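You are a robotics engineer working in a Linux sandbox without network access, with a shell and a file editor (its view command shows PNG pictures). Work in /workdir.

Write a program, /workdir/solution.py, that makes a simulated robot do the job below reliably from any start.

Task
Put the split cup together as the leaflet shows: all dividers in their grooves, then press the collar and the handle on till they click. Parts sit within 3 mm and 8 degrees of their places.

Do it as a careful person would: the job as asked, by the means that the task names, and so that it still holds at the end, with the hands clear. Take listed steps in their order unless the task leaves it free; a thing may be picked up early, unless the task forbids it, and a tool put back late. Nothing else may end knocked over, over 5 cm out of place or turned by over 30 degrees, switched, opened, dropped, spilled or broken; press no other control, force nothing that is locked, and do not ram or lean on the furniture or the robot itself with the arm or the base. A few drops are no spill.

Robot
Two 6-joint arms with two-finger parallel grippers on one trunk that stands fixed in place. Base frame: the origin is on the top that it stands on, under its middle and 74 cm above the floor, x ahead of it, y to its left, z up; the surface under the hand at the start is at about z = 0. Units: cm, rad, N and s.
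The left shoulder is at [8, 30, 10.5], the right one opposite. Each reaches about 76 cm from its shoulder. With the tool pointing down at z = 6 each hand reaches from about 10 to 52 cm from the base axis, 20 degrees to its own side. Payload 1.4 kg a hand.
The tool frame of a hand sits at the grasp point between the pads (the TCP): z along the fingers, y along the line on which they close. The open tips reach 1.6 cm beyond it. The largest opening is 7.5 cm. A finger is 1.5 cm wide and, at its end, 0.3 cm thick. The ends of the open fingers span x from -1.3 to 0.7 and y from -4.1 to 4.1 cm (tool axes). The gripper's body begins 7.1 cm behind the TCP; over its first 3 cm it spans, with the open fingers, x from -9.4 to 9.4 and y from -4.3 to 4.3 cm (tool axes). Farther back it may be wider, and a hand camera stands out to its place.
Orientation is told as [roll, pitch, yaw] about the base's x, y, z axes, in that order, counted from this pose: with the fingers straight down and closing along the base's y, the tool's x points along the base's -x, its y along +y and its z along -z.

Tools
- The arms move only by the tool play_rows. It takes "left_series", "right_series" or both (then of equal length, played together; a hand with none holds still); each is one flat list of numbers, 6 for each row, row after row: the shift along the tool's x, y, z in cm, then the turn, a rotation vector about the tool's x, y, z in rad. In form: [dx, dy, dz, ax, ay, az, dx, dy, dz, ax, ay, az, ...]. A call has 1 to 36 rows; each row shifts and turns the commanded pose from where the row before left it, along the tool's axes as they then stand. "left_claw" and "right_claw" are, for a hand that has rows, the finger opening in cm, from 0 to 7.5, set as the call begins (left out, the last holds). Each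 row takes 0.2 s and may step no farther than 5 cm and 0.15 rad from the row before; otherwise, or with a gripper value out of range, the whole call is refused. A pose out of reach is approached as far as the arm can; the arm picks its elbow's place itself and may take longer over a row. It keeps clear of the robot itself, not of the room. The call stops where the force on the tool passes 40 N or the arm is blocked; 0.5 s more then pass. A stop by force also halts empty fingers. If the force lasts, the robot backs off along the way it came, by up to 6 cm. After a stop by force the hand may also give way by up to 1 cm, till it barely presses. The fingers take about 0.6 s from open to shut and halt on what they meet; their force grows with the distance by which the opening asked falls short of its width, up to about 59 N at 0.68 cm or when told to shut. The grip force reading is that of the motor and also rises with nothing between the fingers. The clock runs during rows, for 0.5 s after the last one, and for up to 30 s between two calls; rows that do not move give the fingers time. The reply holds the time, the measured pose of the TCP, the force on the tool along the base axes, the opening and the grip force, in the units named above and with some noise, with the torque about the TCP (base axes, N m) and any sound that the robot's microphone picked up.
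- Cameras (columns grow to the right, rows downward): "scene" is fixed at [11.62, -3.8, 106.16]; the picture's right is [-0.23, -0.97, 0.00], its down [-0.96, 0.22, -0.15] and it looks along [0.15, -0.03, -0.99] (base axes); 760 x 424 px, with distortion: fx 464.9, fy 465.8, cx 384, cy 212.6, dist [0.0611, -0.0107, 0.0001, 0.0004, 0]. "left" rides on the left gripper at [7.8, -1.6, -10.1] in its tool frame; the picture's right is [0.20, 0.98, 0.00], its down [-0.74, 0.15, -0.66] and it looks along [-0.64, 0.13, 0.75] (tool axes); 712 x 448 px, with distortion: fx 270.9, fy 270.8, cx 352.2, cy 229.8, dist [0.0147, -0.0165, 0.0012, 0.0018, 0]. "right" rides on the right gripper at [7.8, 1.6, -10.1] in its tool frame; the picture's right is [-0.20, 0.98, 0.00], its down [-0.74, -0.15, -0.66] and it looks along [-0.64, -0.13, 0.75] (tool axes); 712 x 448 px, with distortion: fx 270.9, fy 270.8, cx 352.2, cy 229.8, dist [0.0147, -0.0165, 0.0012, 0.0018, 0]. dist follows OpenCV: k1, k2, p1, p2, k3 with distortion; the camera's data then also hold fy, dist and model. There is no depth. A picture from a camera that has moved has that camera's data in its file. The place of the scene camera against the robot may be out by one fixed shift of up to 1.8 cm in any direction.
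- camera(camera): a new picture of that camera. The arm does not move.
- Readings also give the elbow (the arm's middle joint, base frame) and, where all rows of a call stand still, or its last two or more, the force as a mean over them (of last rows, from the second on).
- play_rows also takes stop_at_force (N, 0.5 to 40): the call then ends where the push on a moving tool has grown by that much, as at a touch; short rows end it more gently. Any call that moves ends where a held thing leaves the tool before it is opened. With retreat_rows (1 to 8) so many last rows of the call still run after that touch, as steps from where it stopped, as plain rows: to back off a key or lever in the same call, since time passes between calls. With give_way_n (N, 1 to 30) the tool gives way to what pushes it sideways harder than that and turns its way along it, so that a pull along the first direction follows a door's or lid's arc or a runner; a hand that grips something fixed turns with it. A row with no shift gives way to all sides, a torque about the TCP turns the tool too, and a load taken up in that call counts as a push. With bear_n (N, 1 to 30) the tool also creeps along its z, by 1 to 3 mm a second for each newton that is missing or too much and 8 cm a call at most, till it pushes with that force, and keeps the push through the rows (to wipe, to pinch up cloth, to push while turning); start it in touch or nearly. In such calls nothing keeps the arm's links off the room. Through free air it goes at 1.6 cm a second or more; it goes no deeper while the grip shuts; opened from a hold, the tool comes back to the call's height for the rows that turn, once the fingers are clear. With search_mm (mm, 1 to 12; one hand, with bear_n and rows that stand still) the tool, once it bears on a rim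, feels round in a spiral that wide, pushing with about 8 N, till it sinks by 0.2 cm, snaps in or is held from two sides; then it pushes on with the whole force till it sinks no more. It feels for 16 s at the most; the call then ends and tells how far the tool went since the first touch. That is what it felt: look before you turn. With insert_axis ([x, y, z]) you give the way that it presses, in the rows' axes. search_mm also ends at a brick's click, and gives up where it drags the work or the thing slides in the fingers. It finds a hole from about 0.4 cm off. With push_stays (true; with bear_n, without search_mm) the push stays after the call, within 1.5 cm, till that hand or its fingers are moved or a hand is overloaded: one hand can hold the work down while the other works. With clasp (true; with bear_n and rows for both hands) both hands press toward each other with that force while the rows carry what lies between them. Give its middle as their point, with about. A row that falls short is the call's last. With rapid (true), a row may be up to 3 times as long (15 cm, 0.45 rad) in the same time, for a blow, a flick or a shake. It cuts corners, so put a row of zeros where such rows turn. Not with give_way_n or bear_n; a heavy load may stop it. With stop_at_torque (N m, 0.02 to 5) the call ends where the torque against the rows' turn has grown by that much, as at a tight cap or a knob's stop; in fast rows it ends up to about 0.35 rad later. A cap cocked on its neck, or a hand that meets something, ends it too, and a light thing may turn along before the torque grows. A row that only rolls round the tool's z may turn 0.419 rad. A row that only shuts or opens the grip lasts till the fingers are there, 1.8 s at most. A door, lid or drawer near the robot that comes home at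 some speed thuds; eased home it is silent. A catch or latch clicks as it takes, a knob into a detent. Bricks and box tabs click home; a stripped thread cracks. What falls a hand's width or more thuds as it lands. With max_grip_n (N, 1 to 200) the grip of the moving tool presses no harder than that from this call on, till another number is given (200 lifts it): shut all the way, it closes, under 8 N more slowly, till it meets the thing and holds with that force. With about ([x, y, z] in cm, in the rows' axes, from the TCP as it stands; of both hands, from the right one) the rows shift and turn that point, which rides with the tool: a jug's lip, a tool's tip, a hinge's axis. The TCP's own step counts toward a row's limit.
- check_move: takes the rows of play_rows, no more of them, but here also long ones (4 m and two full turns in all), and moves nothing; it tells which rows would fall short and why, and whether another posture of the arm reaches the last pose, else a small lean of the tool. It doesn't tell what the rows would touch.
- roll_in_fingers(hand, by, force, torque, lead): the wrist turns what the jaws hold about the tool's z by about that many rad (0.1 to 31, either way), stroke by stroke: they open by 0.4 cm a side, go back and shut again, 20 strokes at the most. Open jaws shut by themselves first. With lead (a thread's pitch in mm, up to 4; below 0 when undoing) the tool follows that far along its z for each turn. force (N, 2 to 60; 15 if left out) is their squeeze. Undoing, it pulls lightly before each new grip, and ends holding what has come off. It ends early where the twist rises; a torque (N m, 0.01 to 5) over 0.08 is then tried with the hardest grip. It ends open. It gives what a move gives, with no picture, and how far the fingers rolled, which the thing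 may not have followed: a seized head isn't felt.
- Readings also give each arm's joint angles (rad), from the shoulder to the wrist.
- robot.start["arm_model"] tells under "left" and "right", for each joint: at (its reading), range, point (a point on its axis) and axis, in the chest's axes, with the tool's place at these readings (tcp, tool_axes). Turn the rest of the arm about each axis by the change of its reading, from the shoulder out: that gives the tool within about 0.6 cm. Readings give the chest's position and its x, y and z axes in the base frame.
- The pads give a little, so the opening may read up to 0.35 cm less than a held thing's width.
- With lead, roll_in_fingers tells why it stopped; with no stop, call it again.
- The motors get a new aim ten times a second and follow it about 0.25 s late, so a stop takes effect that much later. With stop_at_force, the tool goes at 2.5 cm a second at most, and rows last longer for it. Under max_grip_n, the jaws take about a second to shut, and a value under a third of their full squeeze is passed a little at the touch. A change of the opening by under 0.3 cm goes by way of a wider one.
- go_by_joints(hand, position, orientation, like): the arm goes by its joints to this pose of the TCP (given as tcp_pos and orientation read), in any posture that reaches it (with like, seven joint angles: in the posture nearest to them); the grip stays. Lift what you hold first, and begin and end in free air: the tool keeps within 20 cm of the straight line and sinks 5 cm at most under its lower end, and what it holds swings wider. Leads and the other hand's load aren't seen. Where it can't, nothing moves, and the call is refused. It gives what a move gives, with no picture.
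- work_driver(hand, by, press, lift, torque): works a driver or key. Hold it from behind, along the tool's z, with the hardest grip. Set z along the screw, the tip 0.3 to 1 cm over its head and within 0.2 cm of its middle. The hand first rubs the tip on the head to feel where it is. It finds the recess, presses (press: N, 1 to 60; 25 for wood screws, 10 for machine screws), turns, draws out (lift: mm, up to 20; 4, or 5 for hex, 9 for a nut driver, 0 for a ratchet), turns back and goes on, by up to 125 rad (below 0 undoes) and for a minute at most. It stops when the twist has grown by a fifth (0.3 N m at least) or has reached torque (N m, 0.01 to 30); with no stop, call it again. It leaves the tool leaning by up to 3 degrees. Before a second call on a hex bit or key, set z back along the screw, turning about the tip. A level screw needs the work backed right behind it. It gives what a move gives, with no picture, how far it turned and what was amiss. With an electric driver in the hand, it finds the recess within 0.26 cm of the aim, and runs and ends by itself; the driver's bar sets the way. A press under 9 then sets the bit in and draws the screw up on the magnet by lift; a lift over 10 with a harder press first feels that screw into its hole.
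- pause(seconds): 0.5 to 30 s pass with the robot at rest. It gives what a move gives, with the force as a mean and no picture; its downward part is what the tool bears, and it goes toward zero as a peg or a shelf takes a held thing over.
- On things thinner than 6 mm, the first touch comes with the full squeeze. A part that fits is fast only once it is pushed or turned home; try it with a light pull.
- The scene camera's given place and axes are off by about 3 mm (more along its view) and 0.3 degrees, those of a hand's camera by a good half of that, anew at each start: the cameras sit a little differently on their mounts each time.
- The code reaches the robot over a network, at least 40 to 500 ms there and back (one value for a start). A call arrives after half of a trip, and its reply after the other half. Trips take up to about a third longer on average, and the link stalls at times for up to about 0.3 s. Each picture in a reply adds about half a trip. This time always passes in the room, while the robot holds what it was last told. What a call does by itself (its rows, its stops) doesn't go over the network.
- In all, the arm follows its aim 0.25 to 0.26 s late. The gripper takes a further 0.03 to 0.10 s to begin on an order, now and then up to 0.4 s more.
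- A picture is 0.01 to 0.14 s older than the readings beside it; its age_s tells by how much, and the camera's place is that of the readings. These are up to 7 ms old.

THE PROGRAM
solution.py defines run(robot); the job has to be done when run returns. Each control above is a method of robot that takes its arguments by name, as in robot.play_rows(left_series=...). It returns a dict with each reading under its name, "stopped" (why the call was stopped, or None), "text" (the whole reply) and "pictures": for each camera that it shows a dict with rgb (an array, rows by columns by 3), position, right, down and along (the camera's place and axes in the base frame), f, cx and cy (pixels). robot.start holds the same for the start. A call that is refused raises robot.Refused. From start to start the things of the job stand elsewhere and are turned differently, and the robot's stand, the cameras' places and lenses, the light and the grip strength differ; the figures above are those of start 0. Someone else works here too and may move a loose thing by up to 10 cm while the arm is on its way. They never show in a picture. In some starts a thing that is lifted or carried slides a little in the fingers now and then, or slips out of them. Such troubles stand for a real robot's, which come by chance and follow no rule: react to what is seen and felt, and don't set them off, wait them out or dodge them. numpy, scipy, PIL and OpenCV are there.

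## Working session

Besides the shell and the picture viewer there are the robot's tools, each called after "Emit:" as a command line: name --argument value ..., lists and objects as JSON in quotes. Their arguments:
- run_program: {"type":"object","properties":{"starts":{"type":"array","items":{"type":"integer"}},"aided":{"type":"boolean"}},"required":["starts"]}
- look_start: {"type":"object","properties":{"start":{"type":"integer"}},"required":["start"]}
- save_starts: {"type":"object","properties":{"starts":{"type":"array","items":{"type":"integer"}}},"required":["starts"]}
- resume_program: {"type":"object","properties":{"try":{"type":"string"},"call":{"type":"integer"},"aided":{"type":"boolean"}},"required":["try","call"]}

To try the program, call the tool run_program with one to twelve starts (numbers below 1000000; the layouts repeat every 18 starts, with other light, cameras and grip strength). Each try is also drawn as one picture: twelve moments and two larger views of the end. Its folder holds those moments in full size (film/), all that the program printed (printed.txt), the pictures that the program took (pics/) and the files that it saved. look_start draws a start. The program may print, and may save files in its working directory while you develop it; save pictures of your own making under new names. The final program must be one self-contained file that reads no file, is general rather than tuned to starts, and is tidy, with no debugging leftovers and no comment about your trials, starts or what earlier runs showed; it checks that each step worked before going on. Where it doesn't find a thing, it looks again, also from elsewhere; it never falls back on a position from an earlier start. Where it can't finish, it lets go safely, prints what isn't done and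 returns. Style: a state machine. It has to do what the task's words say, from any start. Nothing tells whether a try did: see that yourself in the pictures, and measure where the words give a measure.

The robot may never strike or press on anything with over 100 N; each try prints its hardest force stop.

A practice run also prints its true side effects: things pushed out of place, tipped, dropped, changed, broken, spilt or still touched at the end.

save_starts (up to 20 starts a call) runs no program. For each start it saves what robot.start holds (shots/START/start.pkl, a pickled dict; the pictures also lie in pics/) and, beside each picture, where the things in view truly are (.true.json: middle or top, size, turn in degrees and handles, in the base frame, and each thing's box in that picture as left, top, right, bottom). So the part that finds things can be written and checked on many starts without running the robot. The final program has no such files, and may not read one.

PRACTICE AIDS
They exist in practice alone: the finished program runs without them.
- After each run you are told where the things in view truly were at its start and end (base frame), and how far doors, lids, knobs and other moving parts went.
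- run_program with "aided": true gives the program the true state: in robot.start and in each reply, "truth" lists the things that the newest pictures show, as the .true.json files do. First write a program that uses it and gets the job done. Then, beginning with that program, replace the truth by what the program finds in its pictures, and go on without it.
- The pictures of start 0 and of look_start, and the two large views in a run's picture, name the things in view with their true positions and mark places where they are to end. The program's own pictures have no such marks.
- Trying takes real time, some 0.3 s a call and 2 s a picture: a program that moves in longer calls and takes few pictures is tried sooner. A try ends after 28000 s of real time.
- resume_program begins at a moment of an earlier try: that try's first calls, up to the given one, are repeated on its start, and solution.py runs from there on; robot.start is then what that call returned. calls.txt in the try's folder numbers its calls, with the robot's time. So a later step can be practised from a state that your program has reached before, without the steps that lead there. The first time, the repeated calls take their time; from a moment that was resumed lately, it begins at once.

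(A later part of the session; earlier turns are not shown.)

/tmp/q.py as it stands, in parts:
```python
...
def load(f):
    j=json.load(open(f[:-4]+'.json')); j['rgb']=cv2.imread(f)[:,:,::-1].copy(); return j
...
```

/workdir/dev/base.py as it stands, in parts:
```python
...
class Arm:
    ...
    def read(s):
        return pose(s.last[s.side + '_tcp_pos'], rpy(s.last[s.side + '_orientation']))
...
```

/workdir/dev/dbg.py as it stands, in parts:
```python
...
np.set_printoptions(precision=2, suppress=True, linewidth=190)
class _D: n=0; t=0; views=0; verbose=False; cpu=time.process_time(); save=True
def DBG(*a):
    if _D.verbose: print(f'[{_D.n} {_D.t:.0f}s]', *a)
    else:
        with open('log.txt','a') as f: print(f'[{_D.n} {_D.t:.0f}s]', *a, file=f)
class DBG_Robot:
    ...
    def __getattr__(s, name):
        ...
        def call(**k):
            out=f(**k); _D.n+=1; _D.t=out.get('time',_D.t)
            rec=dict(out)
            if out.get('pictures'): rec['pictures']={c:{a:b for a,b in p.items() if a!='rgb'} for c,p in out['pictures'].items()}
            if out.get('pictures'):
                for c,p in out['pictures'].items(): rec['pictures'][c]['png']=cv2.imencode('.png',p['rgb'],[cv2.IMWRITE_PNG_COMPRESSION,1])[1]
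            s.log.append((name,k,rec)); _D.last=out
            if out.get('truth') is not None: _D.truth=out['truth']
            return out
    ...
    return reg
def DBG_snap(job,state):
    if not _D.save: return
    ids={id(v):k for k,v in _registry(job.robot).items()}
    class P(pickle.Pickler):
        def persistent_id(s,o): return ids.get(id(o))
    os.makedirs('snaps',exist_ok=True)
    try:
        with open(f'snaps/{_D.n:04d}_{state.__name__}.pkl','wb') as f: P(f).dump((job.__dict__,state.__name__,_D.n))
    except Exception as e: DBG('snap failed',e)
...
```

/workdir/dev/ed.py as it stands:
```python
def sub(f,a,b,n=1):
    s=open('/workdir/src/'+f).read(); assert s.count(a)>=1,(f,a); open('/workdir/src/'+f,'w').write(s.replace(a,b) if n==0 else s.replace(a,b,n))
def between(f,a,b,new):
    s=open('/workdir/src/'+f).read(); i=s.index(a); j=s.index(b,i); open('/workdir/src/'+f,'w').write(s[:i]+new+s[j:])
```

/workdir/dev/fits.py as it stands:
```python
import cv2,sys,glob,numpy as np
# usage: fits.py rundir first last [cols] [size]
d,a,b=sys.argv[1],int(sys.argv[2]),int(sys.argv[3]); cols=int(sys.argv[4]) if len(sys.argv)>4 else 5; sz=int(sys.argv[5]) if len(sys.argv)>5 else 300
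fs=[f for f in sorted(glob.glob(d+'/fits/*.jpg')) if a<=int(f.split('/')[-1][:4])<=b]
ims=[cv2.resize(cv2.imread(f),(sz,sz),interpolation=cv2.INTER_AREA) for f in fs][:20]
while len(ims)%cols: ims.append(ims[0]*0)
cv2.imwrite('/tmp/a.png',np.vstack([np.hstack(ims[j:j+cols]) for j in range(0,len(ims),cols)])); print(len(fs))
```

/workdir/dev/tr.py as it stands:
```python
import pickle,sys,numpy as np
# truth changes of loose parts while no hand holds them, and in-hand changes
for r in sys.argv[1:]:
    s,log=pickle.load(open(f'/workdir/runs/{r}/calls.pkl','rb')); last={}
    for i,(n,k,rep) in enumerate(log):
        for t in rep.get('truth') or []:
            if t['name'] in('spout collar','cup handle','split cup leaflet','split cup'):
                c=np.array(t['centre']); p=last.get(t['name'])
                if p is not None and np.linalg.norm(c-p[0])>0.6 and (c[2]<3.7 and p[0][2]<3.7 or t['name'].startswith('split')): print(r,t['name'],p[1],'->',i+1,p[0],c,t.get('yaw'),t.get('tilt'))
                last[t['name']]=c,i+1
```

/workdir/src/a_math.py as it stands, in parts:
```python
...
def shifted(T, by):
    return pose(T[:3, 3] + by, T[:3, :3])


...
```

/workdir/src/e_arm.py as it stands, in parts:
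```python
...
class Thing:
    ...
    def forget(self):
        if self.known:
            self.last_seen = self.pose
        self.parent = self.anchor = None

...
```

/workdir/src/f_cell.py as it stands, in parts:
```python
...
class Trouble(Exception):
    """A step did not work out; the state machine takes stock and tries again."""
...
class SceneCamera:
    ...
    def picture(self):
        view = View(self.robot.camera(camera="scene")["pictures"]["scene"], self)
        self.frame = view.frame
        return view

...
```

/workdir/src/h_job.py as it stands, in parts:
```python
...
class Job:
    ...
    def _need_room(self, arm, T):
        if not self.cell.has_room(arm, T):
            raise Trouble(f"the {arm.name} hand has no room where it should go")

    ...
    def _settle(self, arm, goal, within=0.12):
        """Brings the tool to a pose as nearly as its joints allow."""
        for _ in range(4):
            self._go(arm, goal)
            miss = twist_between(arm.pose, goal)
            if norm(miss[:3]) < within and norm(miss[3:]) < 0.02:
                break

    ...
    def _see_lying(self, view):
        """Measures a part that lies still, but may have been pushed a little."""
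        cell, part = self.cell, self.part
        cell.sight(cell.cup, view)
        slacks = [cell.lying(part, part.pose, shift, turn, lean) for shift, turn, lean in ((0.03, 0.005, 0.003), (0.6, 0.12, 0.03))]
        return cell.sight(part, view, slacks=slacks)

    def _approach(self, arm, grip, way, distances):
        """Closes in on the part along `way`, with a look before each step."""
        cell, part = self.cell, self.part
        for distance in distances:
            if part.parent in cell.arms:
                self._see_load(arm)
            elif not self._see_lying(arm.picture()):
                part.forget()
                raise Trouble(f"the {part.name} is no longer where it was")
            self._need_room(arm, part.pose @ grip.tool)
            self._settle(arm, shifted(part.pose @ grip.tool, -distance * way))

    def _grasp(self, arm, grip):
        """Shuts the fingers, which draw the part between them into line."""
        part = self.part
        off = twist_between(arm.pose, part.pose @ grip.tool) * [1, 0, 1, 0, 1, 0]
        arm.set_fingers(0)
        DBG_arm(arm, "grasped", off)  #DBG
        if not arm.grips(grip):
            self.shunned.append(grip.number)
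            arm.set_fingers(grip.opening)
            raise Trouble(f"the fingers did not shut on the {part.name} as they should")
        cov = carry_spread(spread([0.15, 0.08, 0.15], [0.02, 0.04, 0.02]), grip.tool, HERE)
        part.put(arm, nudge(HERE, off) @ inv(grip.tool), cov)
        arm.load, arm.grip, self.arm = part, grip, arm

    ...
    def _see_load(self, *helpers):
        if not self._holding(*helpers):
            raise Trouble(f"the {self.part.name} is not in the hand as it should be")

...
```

View /tmp/a.png

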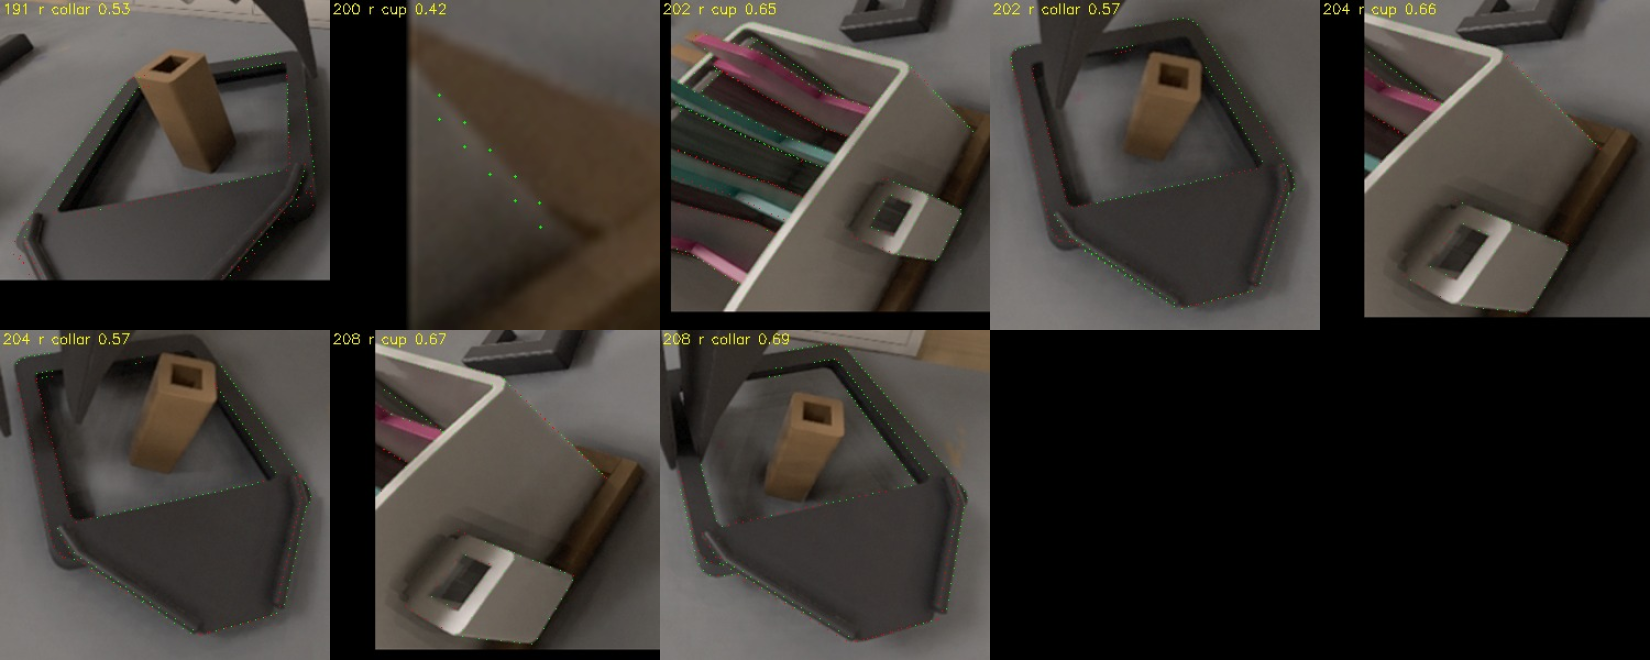

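```bash
cd /workdir/dev; cat resume.py; grep "STATE\|TROUBLE\|rank\|PLAN" ../runs/013_start45/log.txt | cut -c1-150 | sed 's/  */ /g' | awk '{printf "%s | ", $0} NR%3==0{print ""}' | cut -c1-330 | head -40
```

```text
import sys,glob,base64,zlib,os; sys.path.insert(0,'/workdir/dev'); from build import source
# usage: resume.py run call [state] [python file or code run after restore]
fs=sorted(glob.glob(f'/workdir/runs/{sys.argv[1]}/snaps/{int(sys.argv[2]):04d}_{sys.argv[3] if len(sys.argv)>3 else ""}*.pkl')); print(fs)
p=sys.argv[4] if len(sys.argv)>4 else ''
if os.path.exists(p): p=open(p).read()
s=source()+f'\nSNAP={base64.b64encode(zlib.compress(open(fs[-1],"rb").read()))!r}\nPATCH={p!r}\n'
open('/workdir/solution.py','w').write(s)
[0 0s] STATE survey None | [17 75s] STATE choose None | [17 75s] STATE find first tall divider | 
[29 138s] STATE make_plan first tall divider | [29 138s] PLAN left w0.28 at[-0.3 0. 9.9] z[-0. -0.5 -0.9] x[ 0. 0.9 -0.5] room0.35 c0.1 | seat left w0.28 at[-0.3 0. 9.9] z[-0. -0.5 -0.9]  | [29 138s] STATE pick first tall divider | 
[38 159s] STATE bring first tall divider | [46 176s] STATE align first tall divider | [59 187s] STATE engage first tall divider | 
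[62 189s] STATE lower first tall divider | [71 204s] STATE check first tall divider | [73 204s] r:first tall divider merit 0.85 n 58 mis 1 [-0.19 0.23 -0.3 ] [-0.9 -0.7 -1.6] rank1 0.73  | 
[73 204s] l:first tall divider merit 0.70 n 32 mis 4 [ 0.25 -0.24 0.24] [0.9 0.3 0.1] rank1 0.73  | [73 204s] STATE choose first tall divider | [73 204s] STATE make_plan second tall divider | 
[73 204s] PLAN left w0.28 at[-0.2 0. 9.9] z[-0. -0.4 -0.9] x[ 0. 0.9 -0.4] room0.18 c0.6 | seat left w0.28 at[-0.2 0. 9.9] z[-0. -0.4 -0.9]  | [73 204s] STATE pick second tall divider | [76 218s] l:second tall divider merit 0.77 n 66 mis 0 [ 0.36 -0.02 0.04] [ 0.3 -0.1 0.6] rank1 0.69  | 
[85 230s] STATE bring second tall divider | [93 247s] STATE align second tall divider | [99 253s] STATE engage second tall divider | 
[102 256s] STATE draw_back second tall divider | [105 258s] STATE align second tall divider | [108 261s] STATE engage second tall divider | 
[111 263s] STATE lower second tall divider | [120 278s] STATE check second tall divider | [122 278s] STATE choose second tall divider | 
[122 278s] STATE make_plan first short divider | [122 278s] PLAN left w0.28 at[-0.3 0. 8.9] z[-0. -0.5 -0.9] x[ 0. 0.9 -0.5] room0.31 c0.1 | seat left w0.28 at[-0.3 0. 8.9] z[-0. -0.5 -0.9] | [122 278s] STATE pick first short divider | 
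[132 299s] STATE bring first short divider | [140 315s] STATE align first short divider | [144 319s] STATE engage first short divider | 
[147 322s] STATE lower first short divider | [156 340s] STATE check first short divider | [158 340s] STATE choose first short divider | 
[158 340s] STATE make_plan second short divider | [158 340s] PLAN left w0.28 at[-0.2 0. 8.9] z[-0. -0.4 -0.9] x[ 0. 0.9 -0.4] room0.19 c0.5 | seat left w0.28 at[-0.2 0. 8.9] z[-0. -0.4 -0.9] | [158 340s] STATE pick second short divider | 
[170 366s] STATE bring second short divider | [180 384s] STATE align second short divider | [186 390s] STATE engage second short divider | 
[189 393s] STATE draw_back second short divider | [192 395s] STATE align second short divider | [196 398s] STATE engage second short divider | 
[199 401s] STATE lower second short divider | [207 416s] STATE check second short divider | [209 416s] STATE choose second short divider | 
[209 416s] STATE make_plan collar | [209 416s] PLAN right w0.87 at[-0.1 -4.4 2.1] z[-0. -0.2 -1. ] x[ 0.1 1. -0.2] room0.14 c0.4 | seat right w0.87 at[-0.1 -4.4 2.1] z[-0. 0.2 -1. | [209 416s] STATE pick collar | 
[219 443s] STATE bring collar | [227 476s] STATE align collar | [240 504s] STATE engage collar | 
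[243 511s] STATE lower collar | [247 521s] STATE check collar | [249 521s] STATE choose collar | 
[249 521s] STATE make_plan handle | [249 521s] PLAN right w4.96 at[1.9 1. 0.8] z[-0. -0. -1.] x[ 1. -0.2 -0. ] room0.20 c0.8 | seat None | meet None | spot [ 35. -22. 3.] | [249 521s] STATE pick handle | 
[260 576s] STATE set_down handle | [268 602s] STATE make_plan handle | [268 602s] PLAN right w1.35 at[ 3.7 1. -3.5] z[ 0. -0. -1.] x[-0.5 0.9 -0. ] room0.34 c0.1 | seat left w1.6 at[1.9 0. 1.8] z[-0. -0.3 -0.9] x[ 0. | 
[268 602s] STATE pick handle | [280 626s] STATE hand_over handle | [300 683s] STATE bring handle | 
[308 705s] STATE align handle | [314 716s] STATE engage handle | [317 725s] STATE lower handle | 
[321 736s] STATE check handle | [323 736s] STATE choose handle | [323 736s] STATE finish handle | 
[325 753s] STATE report handle | 
```

```bash
cd /workdir/dev; python3 - <<'E'
from ed import *
between('h_job.py','    def _approach(','    def _grasp','''    def _approach(self, arm, grip, way, distances):
        """Closes in on the part along `way`, with a look before each step; it stays off while the part surprises."""
        cell, part = self.cell, self.part
        step = 0
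        for _ in range(len(distances) + 4):
            expected = inv(arm.pose) @ part.pose @ grip.tool
            if part.parent in cell.arms:
                self._see_load(arm)
            elif not self._see_lying(arm.picture()):
                part.forget()
                raise Trouble(f"the {part.name} is no longer where it was")
            T = part.pose @ grip.tool
            if step and norm(T[:3, 3] - (arm.pose @ expected)[:3, 3]) > 0.6:
                step -= 1
            self._need_room(arm, T)
            self._settle(arm, shifted(T, -distances[step] * way))
            step += 1
            if step == len(distances):
                return
        raise Trouble(f"the {part.name} does not keep still")

''')
s=open('dbg.py').read()
s=s.replace("            out=f(**k); _D.n+=1;","            if name=='play_rows' and _D.drops and (out:=DBG_drop(s,k)): return out\n            out=f(**k); _D.n+=1;")
s=s.replace("class _D: n=0;","class _D: drops=[]; job=None; n=0;")
s=s.replace("def DBG_snap(job,state):\n","""def DBG_drop(r,k):
    job,state=_D.job; part,st,least,share=_D.drops[0]
    if job.part is None or job.part.name!=part or state!=st or not job.arm or not job.arm.load: return
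    key=job.arm.name+'_series'; rows=np.reshape(k.get(key,[]),(-1,6))
    if len(rows)<least: return
    rest,_D.drops=_D.drops[1:],[]
    r.play_rows(**{key:rows[:max(1,int(share*len(rows)))].ravel().tolist()})
    r.play_rows(**{key:[0]*24,job.arm.name+'_claw':min(7.5,job.arm.opening+2.5)})
    out=r.play_rows(**{key:[0]*24,job.arm.name+'_claw':0}); _D.drops=rest
    DBG('INJECTED DROP',part,st,out['text'].splitlines()[-1][:80])
    return dict(out,stopped='test drop')
def DBG_snap(job,state):
    _D.job=job,state.__name__
""")
open('dbg.py','w').write(s)
E
cat > /tmp/x.py <<'E'
_D.drops=[('first tall divider','bring',5,0.5),('second short divider','bring',5,0.3),('collar','bring',5,0.6),('handle','bring',5,0.6)]
E
python3 build.py /tmp/x.py
```

```text
2125 lines
```

Emit:
run_program --starts '[49,50]' --aided true

```text
start 49: the program ran to its end; ended at 1353 s after 498 calls; force stops 0; side effects: none; picture: runs/014_start49/film.png
truly, at the start (base frame, cm): tall divider middle [26.5, 6.0, 7.2], turned -90.0 degrees; tall divider middle [33.5, 18.0, 7.2], turned -90.0 degrees; short divider middle [26.5, 18.0, 6.3], turned -90.0 degrees; short divider middle [33.5, 6.0, 6.3], turned -90.0 degrees; spout collar middle [25.9, -24.2, 2.7], turned 69.0 degrees; cup handle middle [20.3, -11.7, 2.6], turned 64.0 degrees; split cup middle [29.5, -9.1, 5.3], turned -90.0 degrees; divider board middle [35.5, -8.0, 3.4], turned -90.0 degrees; folded teal painting shirt middle [38.0, 56.5, 3.1], turned -89.0 degrees; folded teal painting shirt middle [39.0, 56.9, 1.0], turned -91.0 degrees; split cup leaflet middle [63.0, -8.0, 13.3], turned -90.0 degrees; red long-sleeved shirt middle [11.2, 57.4, 2.5]
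truly, at the end (base frame, cm): tall divider middle [30.3, -8.1, 7.6], turned -90.0 degrees; tall divider middle [28.7, -8.0, 7.6], turned -90.0 degrees; short divider middle [27.0, -8.1, 6.7], turned 90.0 degrees; short divider middle [32.0, -8.0, 6.7], turned -90.0 degrees; spout collar middle [29.5, -6.7, 8.7], turned -90.0 degrees; cup handle middle [29.5, -15.4, 5.4], turned -90.0 degrees; folded teal painting shirt middle [38.0, 56.5, 3.1], turned -89.0 degrees; split cup middle [29.5, -9.1, 5.3], turned -90.0 degrees; divider board middle [35.5, -8.0, 3.4], turned -90.0 degrees; red long-sleeved shirt middle [11.2, 57.4, 2.5]
bring: the right arm was stopped on its way
bring: the left arm was stopped on its way
bring: the right arm was stopped on its way
bring: the left arm was stopped on its way
The cup is put together.

start 50: the program ran to its end; ended at 2927 s after 1222 calls; force stops 0; side effects: none; picture: runs/014_start50/film.png
truly, at the start (base frame, cm): tall divider middle [26.5, 6.0, 7.2], turned -90.0 degrees; tall divider middle [33.5, 18.0, 7.2], turned -90.0 degrees; short divider middle [26.5, 18.0, 6.3], turned -90.0 degrees; short divider middle [33.5, 6.0, 6.3], turned -90.0 degrees; spout collar middle [28.1, -33.1, 2.7], turned 33.0 degrees; cup handle middle [40.7, -34.2, 2.6], turned -128.0 degrees; split cup middle [29.5, -9.1, 5.3], turned -90.0 degrees; divider board middle [35.5, -8.0, 3.4], turned -90.0 degrees; folded teal painting shirt middle [38.0, 56.5, 3.1], turned -89.0 degrees; folded teal painting shirt middle [39.0, 56.9, 1.0], turned -91.0 degrees; split cup leaflet middle [63.1, -8.6, 13.3], turned -90.0 degrees
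truly, at the end (base frame, cm): tall divider middle [30.5, -7.9, 7.6], turned -90.0 degrees; tall divider middle [28.7, -7.9, 7.6], turned -90.0 degrees; short divider middle [27.1, -7.9, 6.7], turned -90.0 degrees; short divider middle [32.1, -7.9, 6.7], turned -90.0 degrees; spout collar middle [29.4, -20.2, 2.5], turned -89.0 degrees; cup handle middle [40.7, -34.2, 2.6], turned -128.0 degrees; folded teal painting shirt middle [38.0, 56.5, 3.1], turned -89.0 degrees; split cup middle [29.6, -9.0, 5.3], turned -90.0 degrees; divider board middle [35.5, -8.0, 3.4], turned -90.0 degrees; split cup leaflet middle [63.1, -8.6, 13.3], turned -90.0 degrees
bring: the right arm was stopped on its way
pick: the first tall divider is no longer where it was
bring: the left arm was stopped on its way
pick: the collar is no longer where it was
bring: the right arm was stopped on its way
align: the collar does not go in
align: the collar does not go in
align: the collar does not go in
align: the collar does not go in
engage: the collar is not in the hand as it should be
engage: the right hand was stopped
align: the collar does not go in
align: the collar does not go in
Not done: collar, handle
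```

```bash
cd /workdir/dev; python3 tr.py 014_start50 | cut -c1-150 | head -20; W=200 ./lg 014_start50 300 480 | grep -v "lowered\|helper"
```

```text
014_start50 spout collar 356 -> 357 [ 28.3 -32.6   2.7] [ 28.6 -31.8   2.8] 32.0 0
014_start50 spout collar 357 -> 358 [ 28.6 -31.8   2.8] [ 31.1 -25.8   2.7] 30.0 0
[306] grasped [-.07 . .01 -. . -.] right lag [-.13 -.09 .04] F [-.96, -1.57, .13] open .2 grip 56.9
[310] STATE bring second short
[314] arrived h=7.75 [.06 .18 .23] [.1 -.2 -.1] sd [.06 .03 .04] [.3 .4 .3] inhand [.05 .02 -.13 -.1 .55 .19]
[317] lined h=7.05 [.15 .06 -.01] [.2 -.2 -.] sd [.05 .03 .04] [.2 .4 .2] inhand [.06 .02 -.16 -.09 .56 .16]
[317] STATE align second short
[323] lined h=6.50 [.06 -.11 -.04] [. -. -.] sd [.05 .02 .04] [.2 .3 .2] inhand [.07 .03 -.19 -.07 .57 .13]
[326] lined h=6.50 [-.09 -.06 .1] [-.2 .3 .1] sd [.05 .02 .03] [.2 .3 .2] inhand [.08 .03 -.19 -.07 .53 .13]
[326] STATE engage second short
[327] pushed 0 [-.24 .05 .06] right lag [-.05 -.04 -.75] F [-1.9, -2.2, .9] open .2 grip 56.8
[329] engaged h=6.15 [-.16 .04 .04] [. 1.2 -.2] sd [.05 .03 .04] [.2 .4 .2] inhand [.07 .03 -.2 -.05 .3 .11]
[329] STATE draw_back second short
[332] STATE align second short
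[337] lined h=6.50 [-.08 -.11 -.1] [-.3 -.1 -.1] sd [.05 .02 .04] [.2 .3 .2] inhand [.08 .03 -.2 -.07 .52 .15]
[340] lined h=6.50 [.09 -.06 -.07] [-.1 -.2 .2] sd [.05 .02 .03] [.2 .3 .2] inhand [.09 .03 -.2 -.05 .49 .14]
[340] STATE engage second short
[341] pushed 0 [.03 .04 -.28] right lag [.03 .03 -.22] F [-.3, 1.0, 1.5] open .2 grip 56.7
[343] engaged h=6.15 [.01 .02 -.24] [. -. .2] sd [.05 .02 .03] [.2 .3 .2] inhand [.08 .03 -.21 -.06 .42 .15]
[343] STATE lower second short
[348] home [-.1 -.02 -.02] right lag [.04 -.04 -.39] F [.8, .5, 4.0] open .2 grip 56.9
[350] home h=0.00 [-.1 .02 -.03] [-.1 .1 -.3] sd [.08 .04 .04] [.3 .4 .3] inhand [.09 .03 -.21 -.06 .4 .13]
[352] STATE check second short
[354] checked h=0.00 [-.11 .04 .01] [. . -.3] sd [.1 .1 .05] [.8 .7 .6] inhand 
[354] [([30.4, -8.1, 7.6], -90.0, 0), ([28.7, -8.0, 7.6], -90.0, 0), ([27.1, -8.0, 6.7], -90.0, 0), ([32.0, -8.0, 6.7], -90.0, 0), ([35.5, -8.0, 3.4], -90.0, 0)]
[354] STATE choose second short
[354] STATE make_plan collar
[354] PLAN right w0.87 at[-1.9 -4.4 2.] z[.1 .1 -1.] x[.8 .5 .2] room0.13 c1.0 | seat right w0.87 at[-1.9 -4.4 2.] z[-. -.2 -1.] x[-. -1. .2] room0.19 c1.6 | meet None | spot None
[354] STATE pick collar
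[357] r:collar merit .70 n 315 mis 1 [.38 .51 -.08] [-1.1 .4 -.8] rank1 .66 
[360] r:collar merit .02 n 271 mis 0 [.01 . .01] [. -. .] REJ
[360] TROUBLE the collar is no longer where it was
[360] STATE recover collar
[362] STATE find collar
[364] search right:collar .47 (([29.28, -26.19, 2.64]), 30, ([., ., 1.]))
[366] search right:collar .55 (([29.61, -26.06, 2.64]), 29, ([., ., 1.]))
[366] [('collar', ([29.68, -26.03, 2.62])), ('handle', ([39.08, -34.4 , 2.54]))]
[366] STATE make_plan collar
[366] PLAN right w0.87 at[-.2 4.4 2.2] z[.3 .2 -.9] x[-.8 -.5 -.3] room0.41 c0.2 | seat None | meet None | spot [28. -29. 2.]
[366] STATE pick collar
[374] grasped [-.02 . -.06 . -. -.] right lag [.02 .03 .1] F [1.32, .97, .53] open .76 grip 56.6
[375] lifted right lag [.15 .02 .37] F [.7, .4, -1.8] open .76 grip 57.1
[376] STATE set_down collar
[382] set down [.08 .12 -.06 .01 -. .] right lag [-.07 .07 -.48] F [.4, -.7, 2.3] open .75 grip 56.6
[385] STATE make_plan collar
[385] PLAN right w0.87 at[-.1 -4.4 2.1] z[-. .2 -1.] x[. -1. -.2] room0.42 c0.2 | seat right w0.87 at[-.1 -4.4 2.1] z[-. .2 -1.] x[-. -1. -.2] room0.31 c0.8 | meet None | spot None
[385] STATE pick collar
[387] r:cup merit .00 n 1 mis 0 [. . -.] [. . .] REJ
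[391] grasped [-.03 -. .03 -. . .] right lag [.05 .08 .18] F [-1.47, .45, -.07] open .76 grip 56.7
[392] lifted right lag [.04 -.03 .12] F [-.5, -.3, -.9] open .76 grip 56.6
[393] STATE bring collar
[396] INJECTED DROP collar bring chest axes: [[1.0, .0, .0], [.0, 1.0, .0], [.0, .0, 1.0]]
[396] !! right test drop []
[396] TROUBLE the right arm was stopped on its way
[396] STATE recover collar
[399] STATE find collar
[401] search right:collar .24 (([29.22, -21.35, 2.64]), -76, ([., ., 1.]))
[403] search right:collar .24 (([29.23, -21.34, 2.64]), -76, ([., ., 1.]))
[405] search scene:collar .59 (([30.1 , -23.15, 2.64]), 104, ([., ., 1.]))
[407] search right:collar .52 (([31.01, -21.79, 2.64]), -167, ([., ., 1.]))
[409] search right:collar .57 (([29.95, -23.15, 2.64]), 104, ([., ., 1.]))
[411] search right:collar .50 (([30.01, -23.9 , 2.64]), 104, ([., ., 1.]))
[411] [('collar', ([29.99, -23.94, 2.6])), ('handle', ([39.09, -34.39, 2.54]))]
[411] STATE make_plan collar
[411] PLAN right w0.87 at[-.1 4.4 2.1] z[. -.2 -1.] x[-.2 1. -.2] room0.41 c0.5 | seat right w0.87 at[-.1 4.4 2.1] z[-. .2 -1.] x[-. -1. -.2] room0.26 c0.8 | meet None | spot None
[411] STATE pick collar
[422] grasped [.05 -. .11 . . -.] right lag [-.3 -.1 -.15] F [.73, -1.12, 4.87] open .76 grip 57.0
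[423] lifted right lag [.57 .16 .87] F [.2, -.9, -2.3] open .76 grip 57.0
[424] STATE bring collar
[428] l:collar merit .32 n 297 mis 1 [.02 .01 .06] [.1 -. -.] REJ
[428] arrived h=2.60 [-.15 .26 -.01] [.2 -.1 .1] sd [.05 .03 .08] [.4 .3 .3] inhand [-.17 .14 -.11 -.8 -.18 -.88]
[434] r:cup merit .40 n 390 mis 0 [.01 . .] [.1 -. .1] REJ
[434] l:collar merit .41 n 316 mis 3 [.11 .04 -.24] [.3 -5.3 -.2] rank1 .41 REJ
[434] r:collar merit .49 n 312 mis 2 [. .03 -.] [.1 .1 .2] rank1 .41 
[434] lined h=1.90 [-.07 -.11 .15] [.1 .3 .1] sd [.12 .12 .14] [.5 .4 .4] inhand [-.19 .12 -.1 -.76 -.26 -1.06]
[434] STATE align collar
[438] l:collar merit .39 n 276 mis 1 [.02 .02 .04] [.1 .1 -.1] REJ
[438] lined h=1.35 [-.02 .01 .05] [.2 -.1 .] sd [.05 .03 .07] [.4 .3 .3] inhand [-.19 .11 -.12 -.66 -.3 -1.1]
[438] STATE engage collar
[439] pushed 0 [-.02 .08 .01] right lag [-.03 .03 -.55] F [3.0, 1.6, 6.5] open .75 grip 56.8
[441] l:collar merit .43 n 272 mis 1 [. . .28] [.1 .8 -.1] rank1 .46 
[441] r:collar merit .55 n 299 mis 4 [.05 .02 -.03] [. -.4 -.4] rank1 .46 
[441] engaged h=1.00 [.01 .06 .3] [.1 .6 -.5] sd [.03 .02 .04] [.3 .3 .2] inhand [-.15 .1 -.37 -.53 -.72 -.75]
[441] STATE draw_back collar
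[444] STATE align collar
[447] lined h=1.35 [.03 .01 .03] [-.1 .3 -.6] sd [.03 .02 .03] [.3 .2 .2] inhand [-.13 .09 -.37 -.17 -.81 -.57]
[447] STATE engage collar
[448] pushed 0 [.01 .08 .2] right lag [. .08 -.81] F [2.6, 1.9, 4.4] open .75 grip 56.8
[450] engaged h=1.00 [.02 .03 .29] [-.1 .2 -.7] sd [.03 .02 .03] [.3 .3 .2] inhand [-.12 .08 -.4 -.27 -.63 -.44]
[450] STATE draw_back collar
[453] STATE align collar
[457] lined h=1.35 [-.01 .02 .05] [.3 .1 .2] sd [.03 .02 .03] [.3 .2 .2] inhand [-.12 .08 -.39 .13 -.75 -.48]
[457] STATE engage collar
[458] pushed 1 [.13 -.18 .12] right lag [.23 .15 -.8] F [.6, -.2, 5.3] open .75 grip 56.8
[460] engaged h=1.00 [.03 -.26 .26] [-. .8 .1] sd [.03 .02 .03] [.3 .3 .2] inhand [-.12 .08 -.44 -.17 -.76 -.34]
[460] STATE draw_back collar
[463] STATE align collar
[469] lined h=1.35 [.04 -.2 -.] [-.2 -. -.2] sd [.03 .02 .03] [.3 .2 .2] inhand [-.1 .08 -.44 .22 -.94 -.39]
[473] lined h=1.35 [-.11 .03 .] [. . .2] sd [.03 .02 .03] [.3 .2 .2] inhand [-.09 .08 -.45 .33 -.96 -.38]
[479] lined h=1.35 [-.1 .03 -.] [.2 .2 .1] sd [.03 .02 .03] [.3 .2 .2] inhand [-.09 .08 -.45 .37 -.95 -.36]
[479] STATE engage collar
[480] pushed 0 [-.06 .09 .1] right lag [-.04 -.01 -.71] F [3.9, 3.1, 8.7] open .76 grip 57.0
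```

View /workdir/runs/014_start50/film.png

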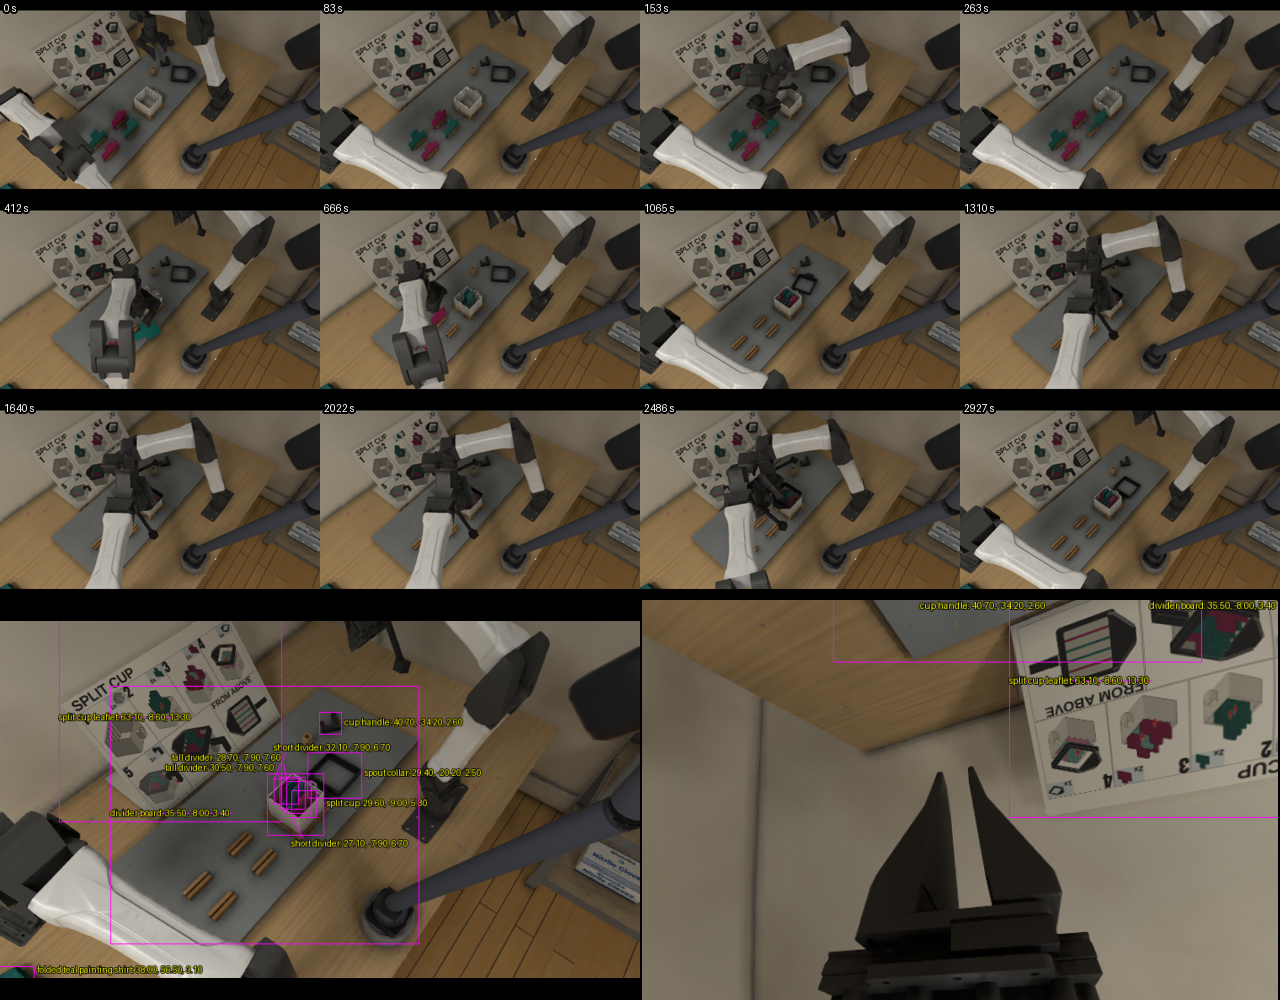

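```bash
cd /workdir/dev; python3 - <<'E'
import pickle
L=pickle.load(open('/workdir/runs/014_start50/calls.pkl','rb'))[1]
for n in (393,399,401,405,409,411,424,428):
    print(n,[(x['centre'],x['yaw'],x['tilt']) for x in L[n-1][2].get('truth') or [] if 'collar' in x['name']])
E
python3 fits.py ../runs/014_start50 400 428 6 280
```

```text
393 [([29.5, -27.9, 5.1], -89.0, 0)]
399 [([31.7, -23.5, 2.5], 104.0, 178)]
401 [([31.7, -23.5, 2.5], 104.0, 178)]
405 [([31.7, -23.5, 2.5], 104.0, 178)]
409 [([31.7, -23.5, 2.5], 104.0, 178)]
411 [([31.7, -23.5, 2.5], 104.0, 178)]
424 [([31.1, -23.6, 4.0], 104.0, 177)]
428 [([29.9, -6.6, 11.1], -91.0, 177)]
20
```

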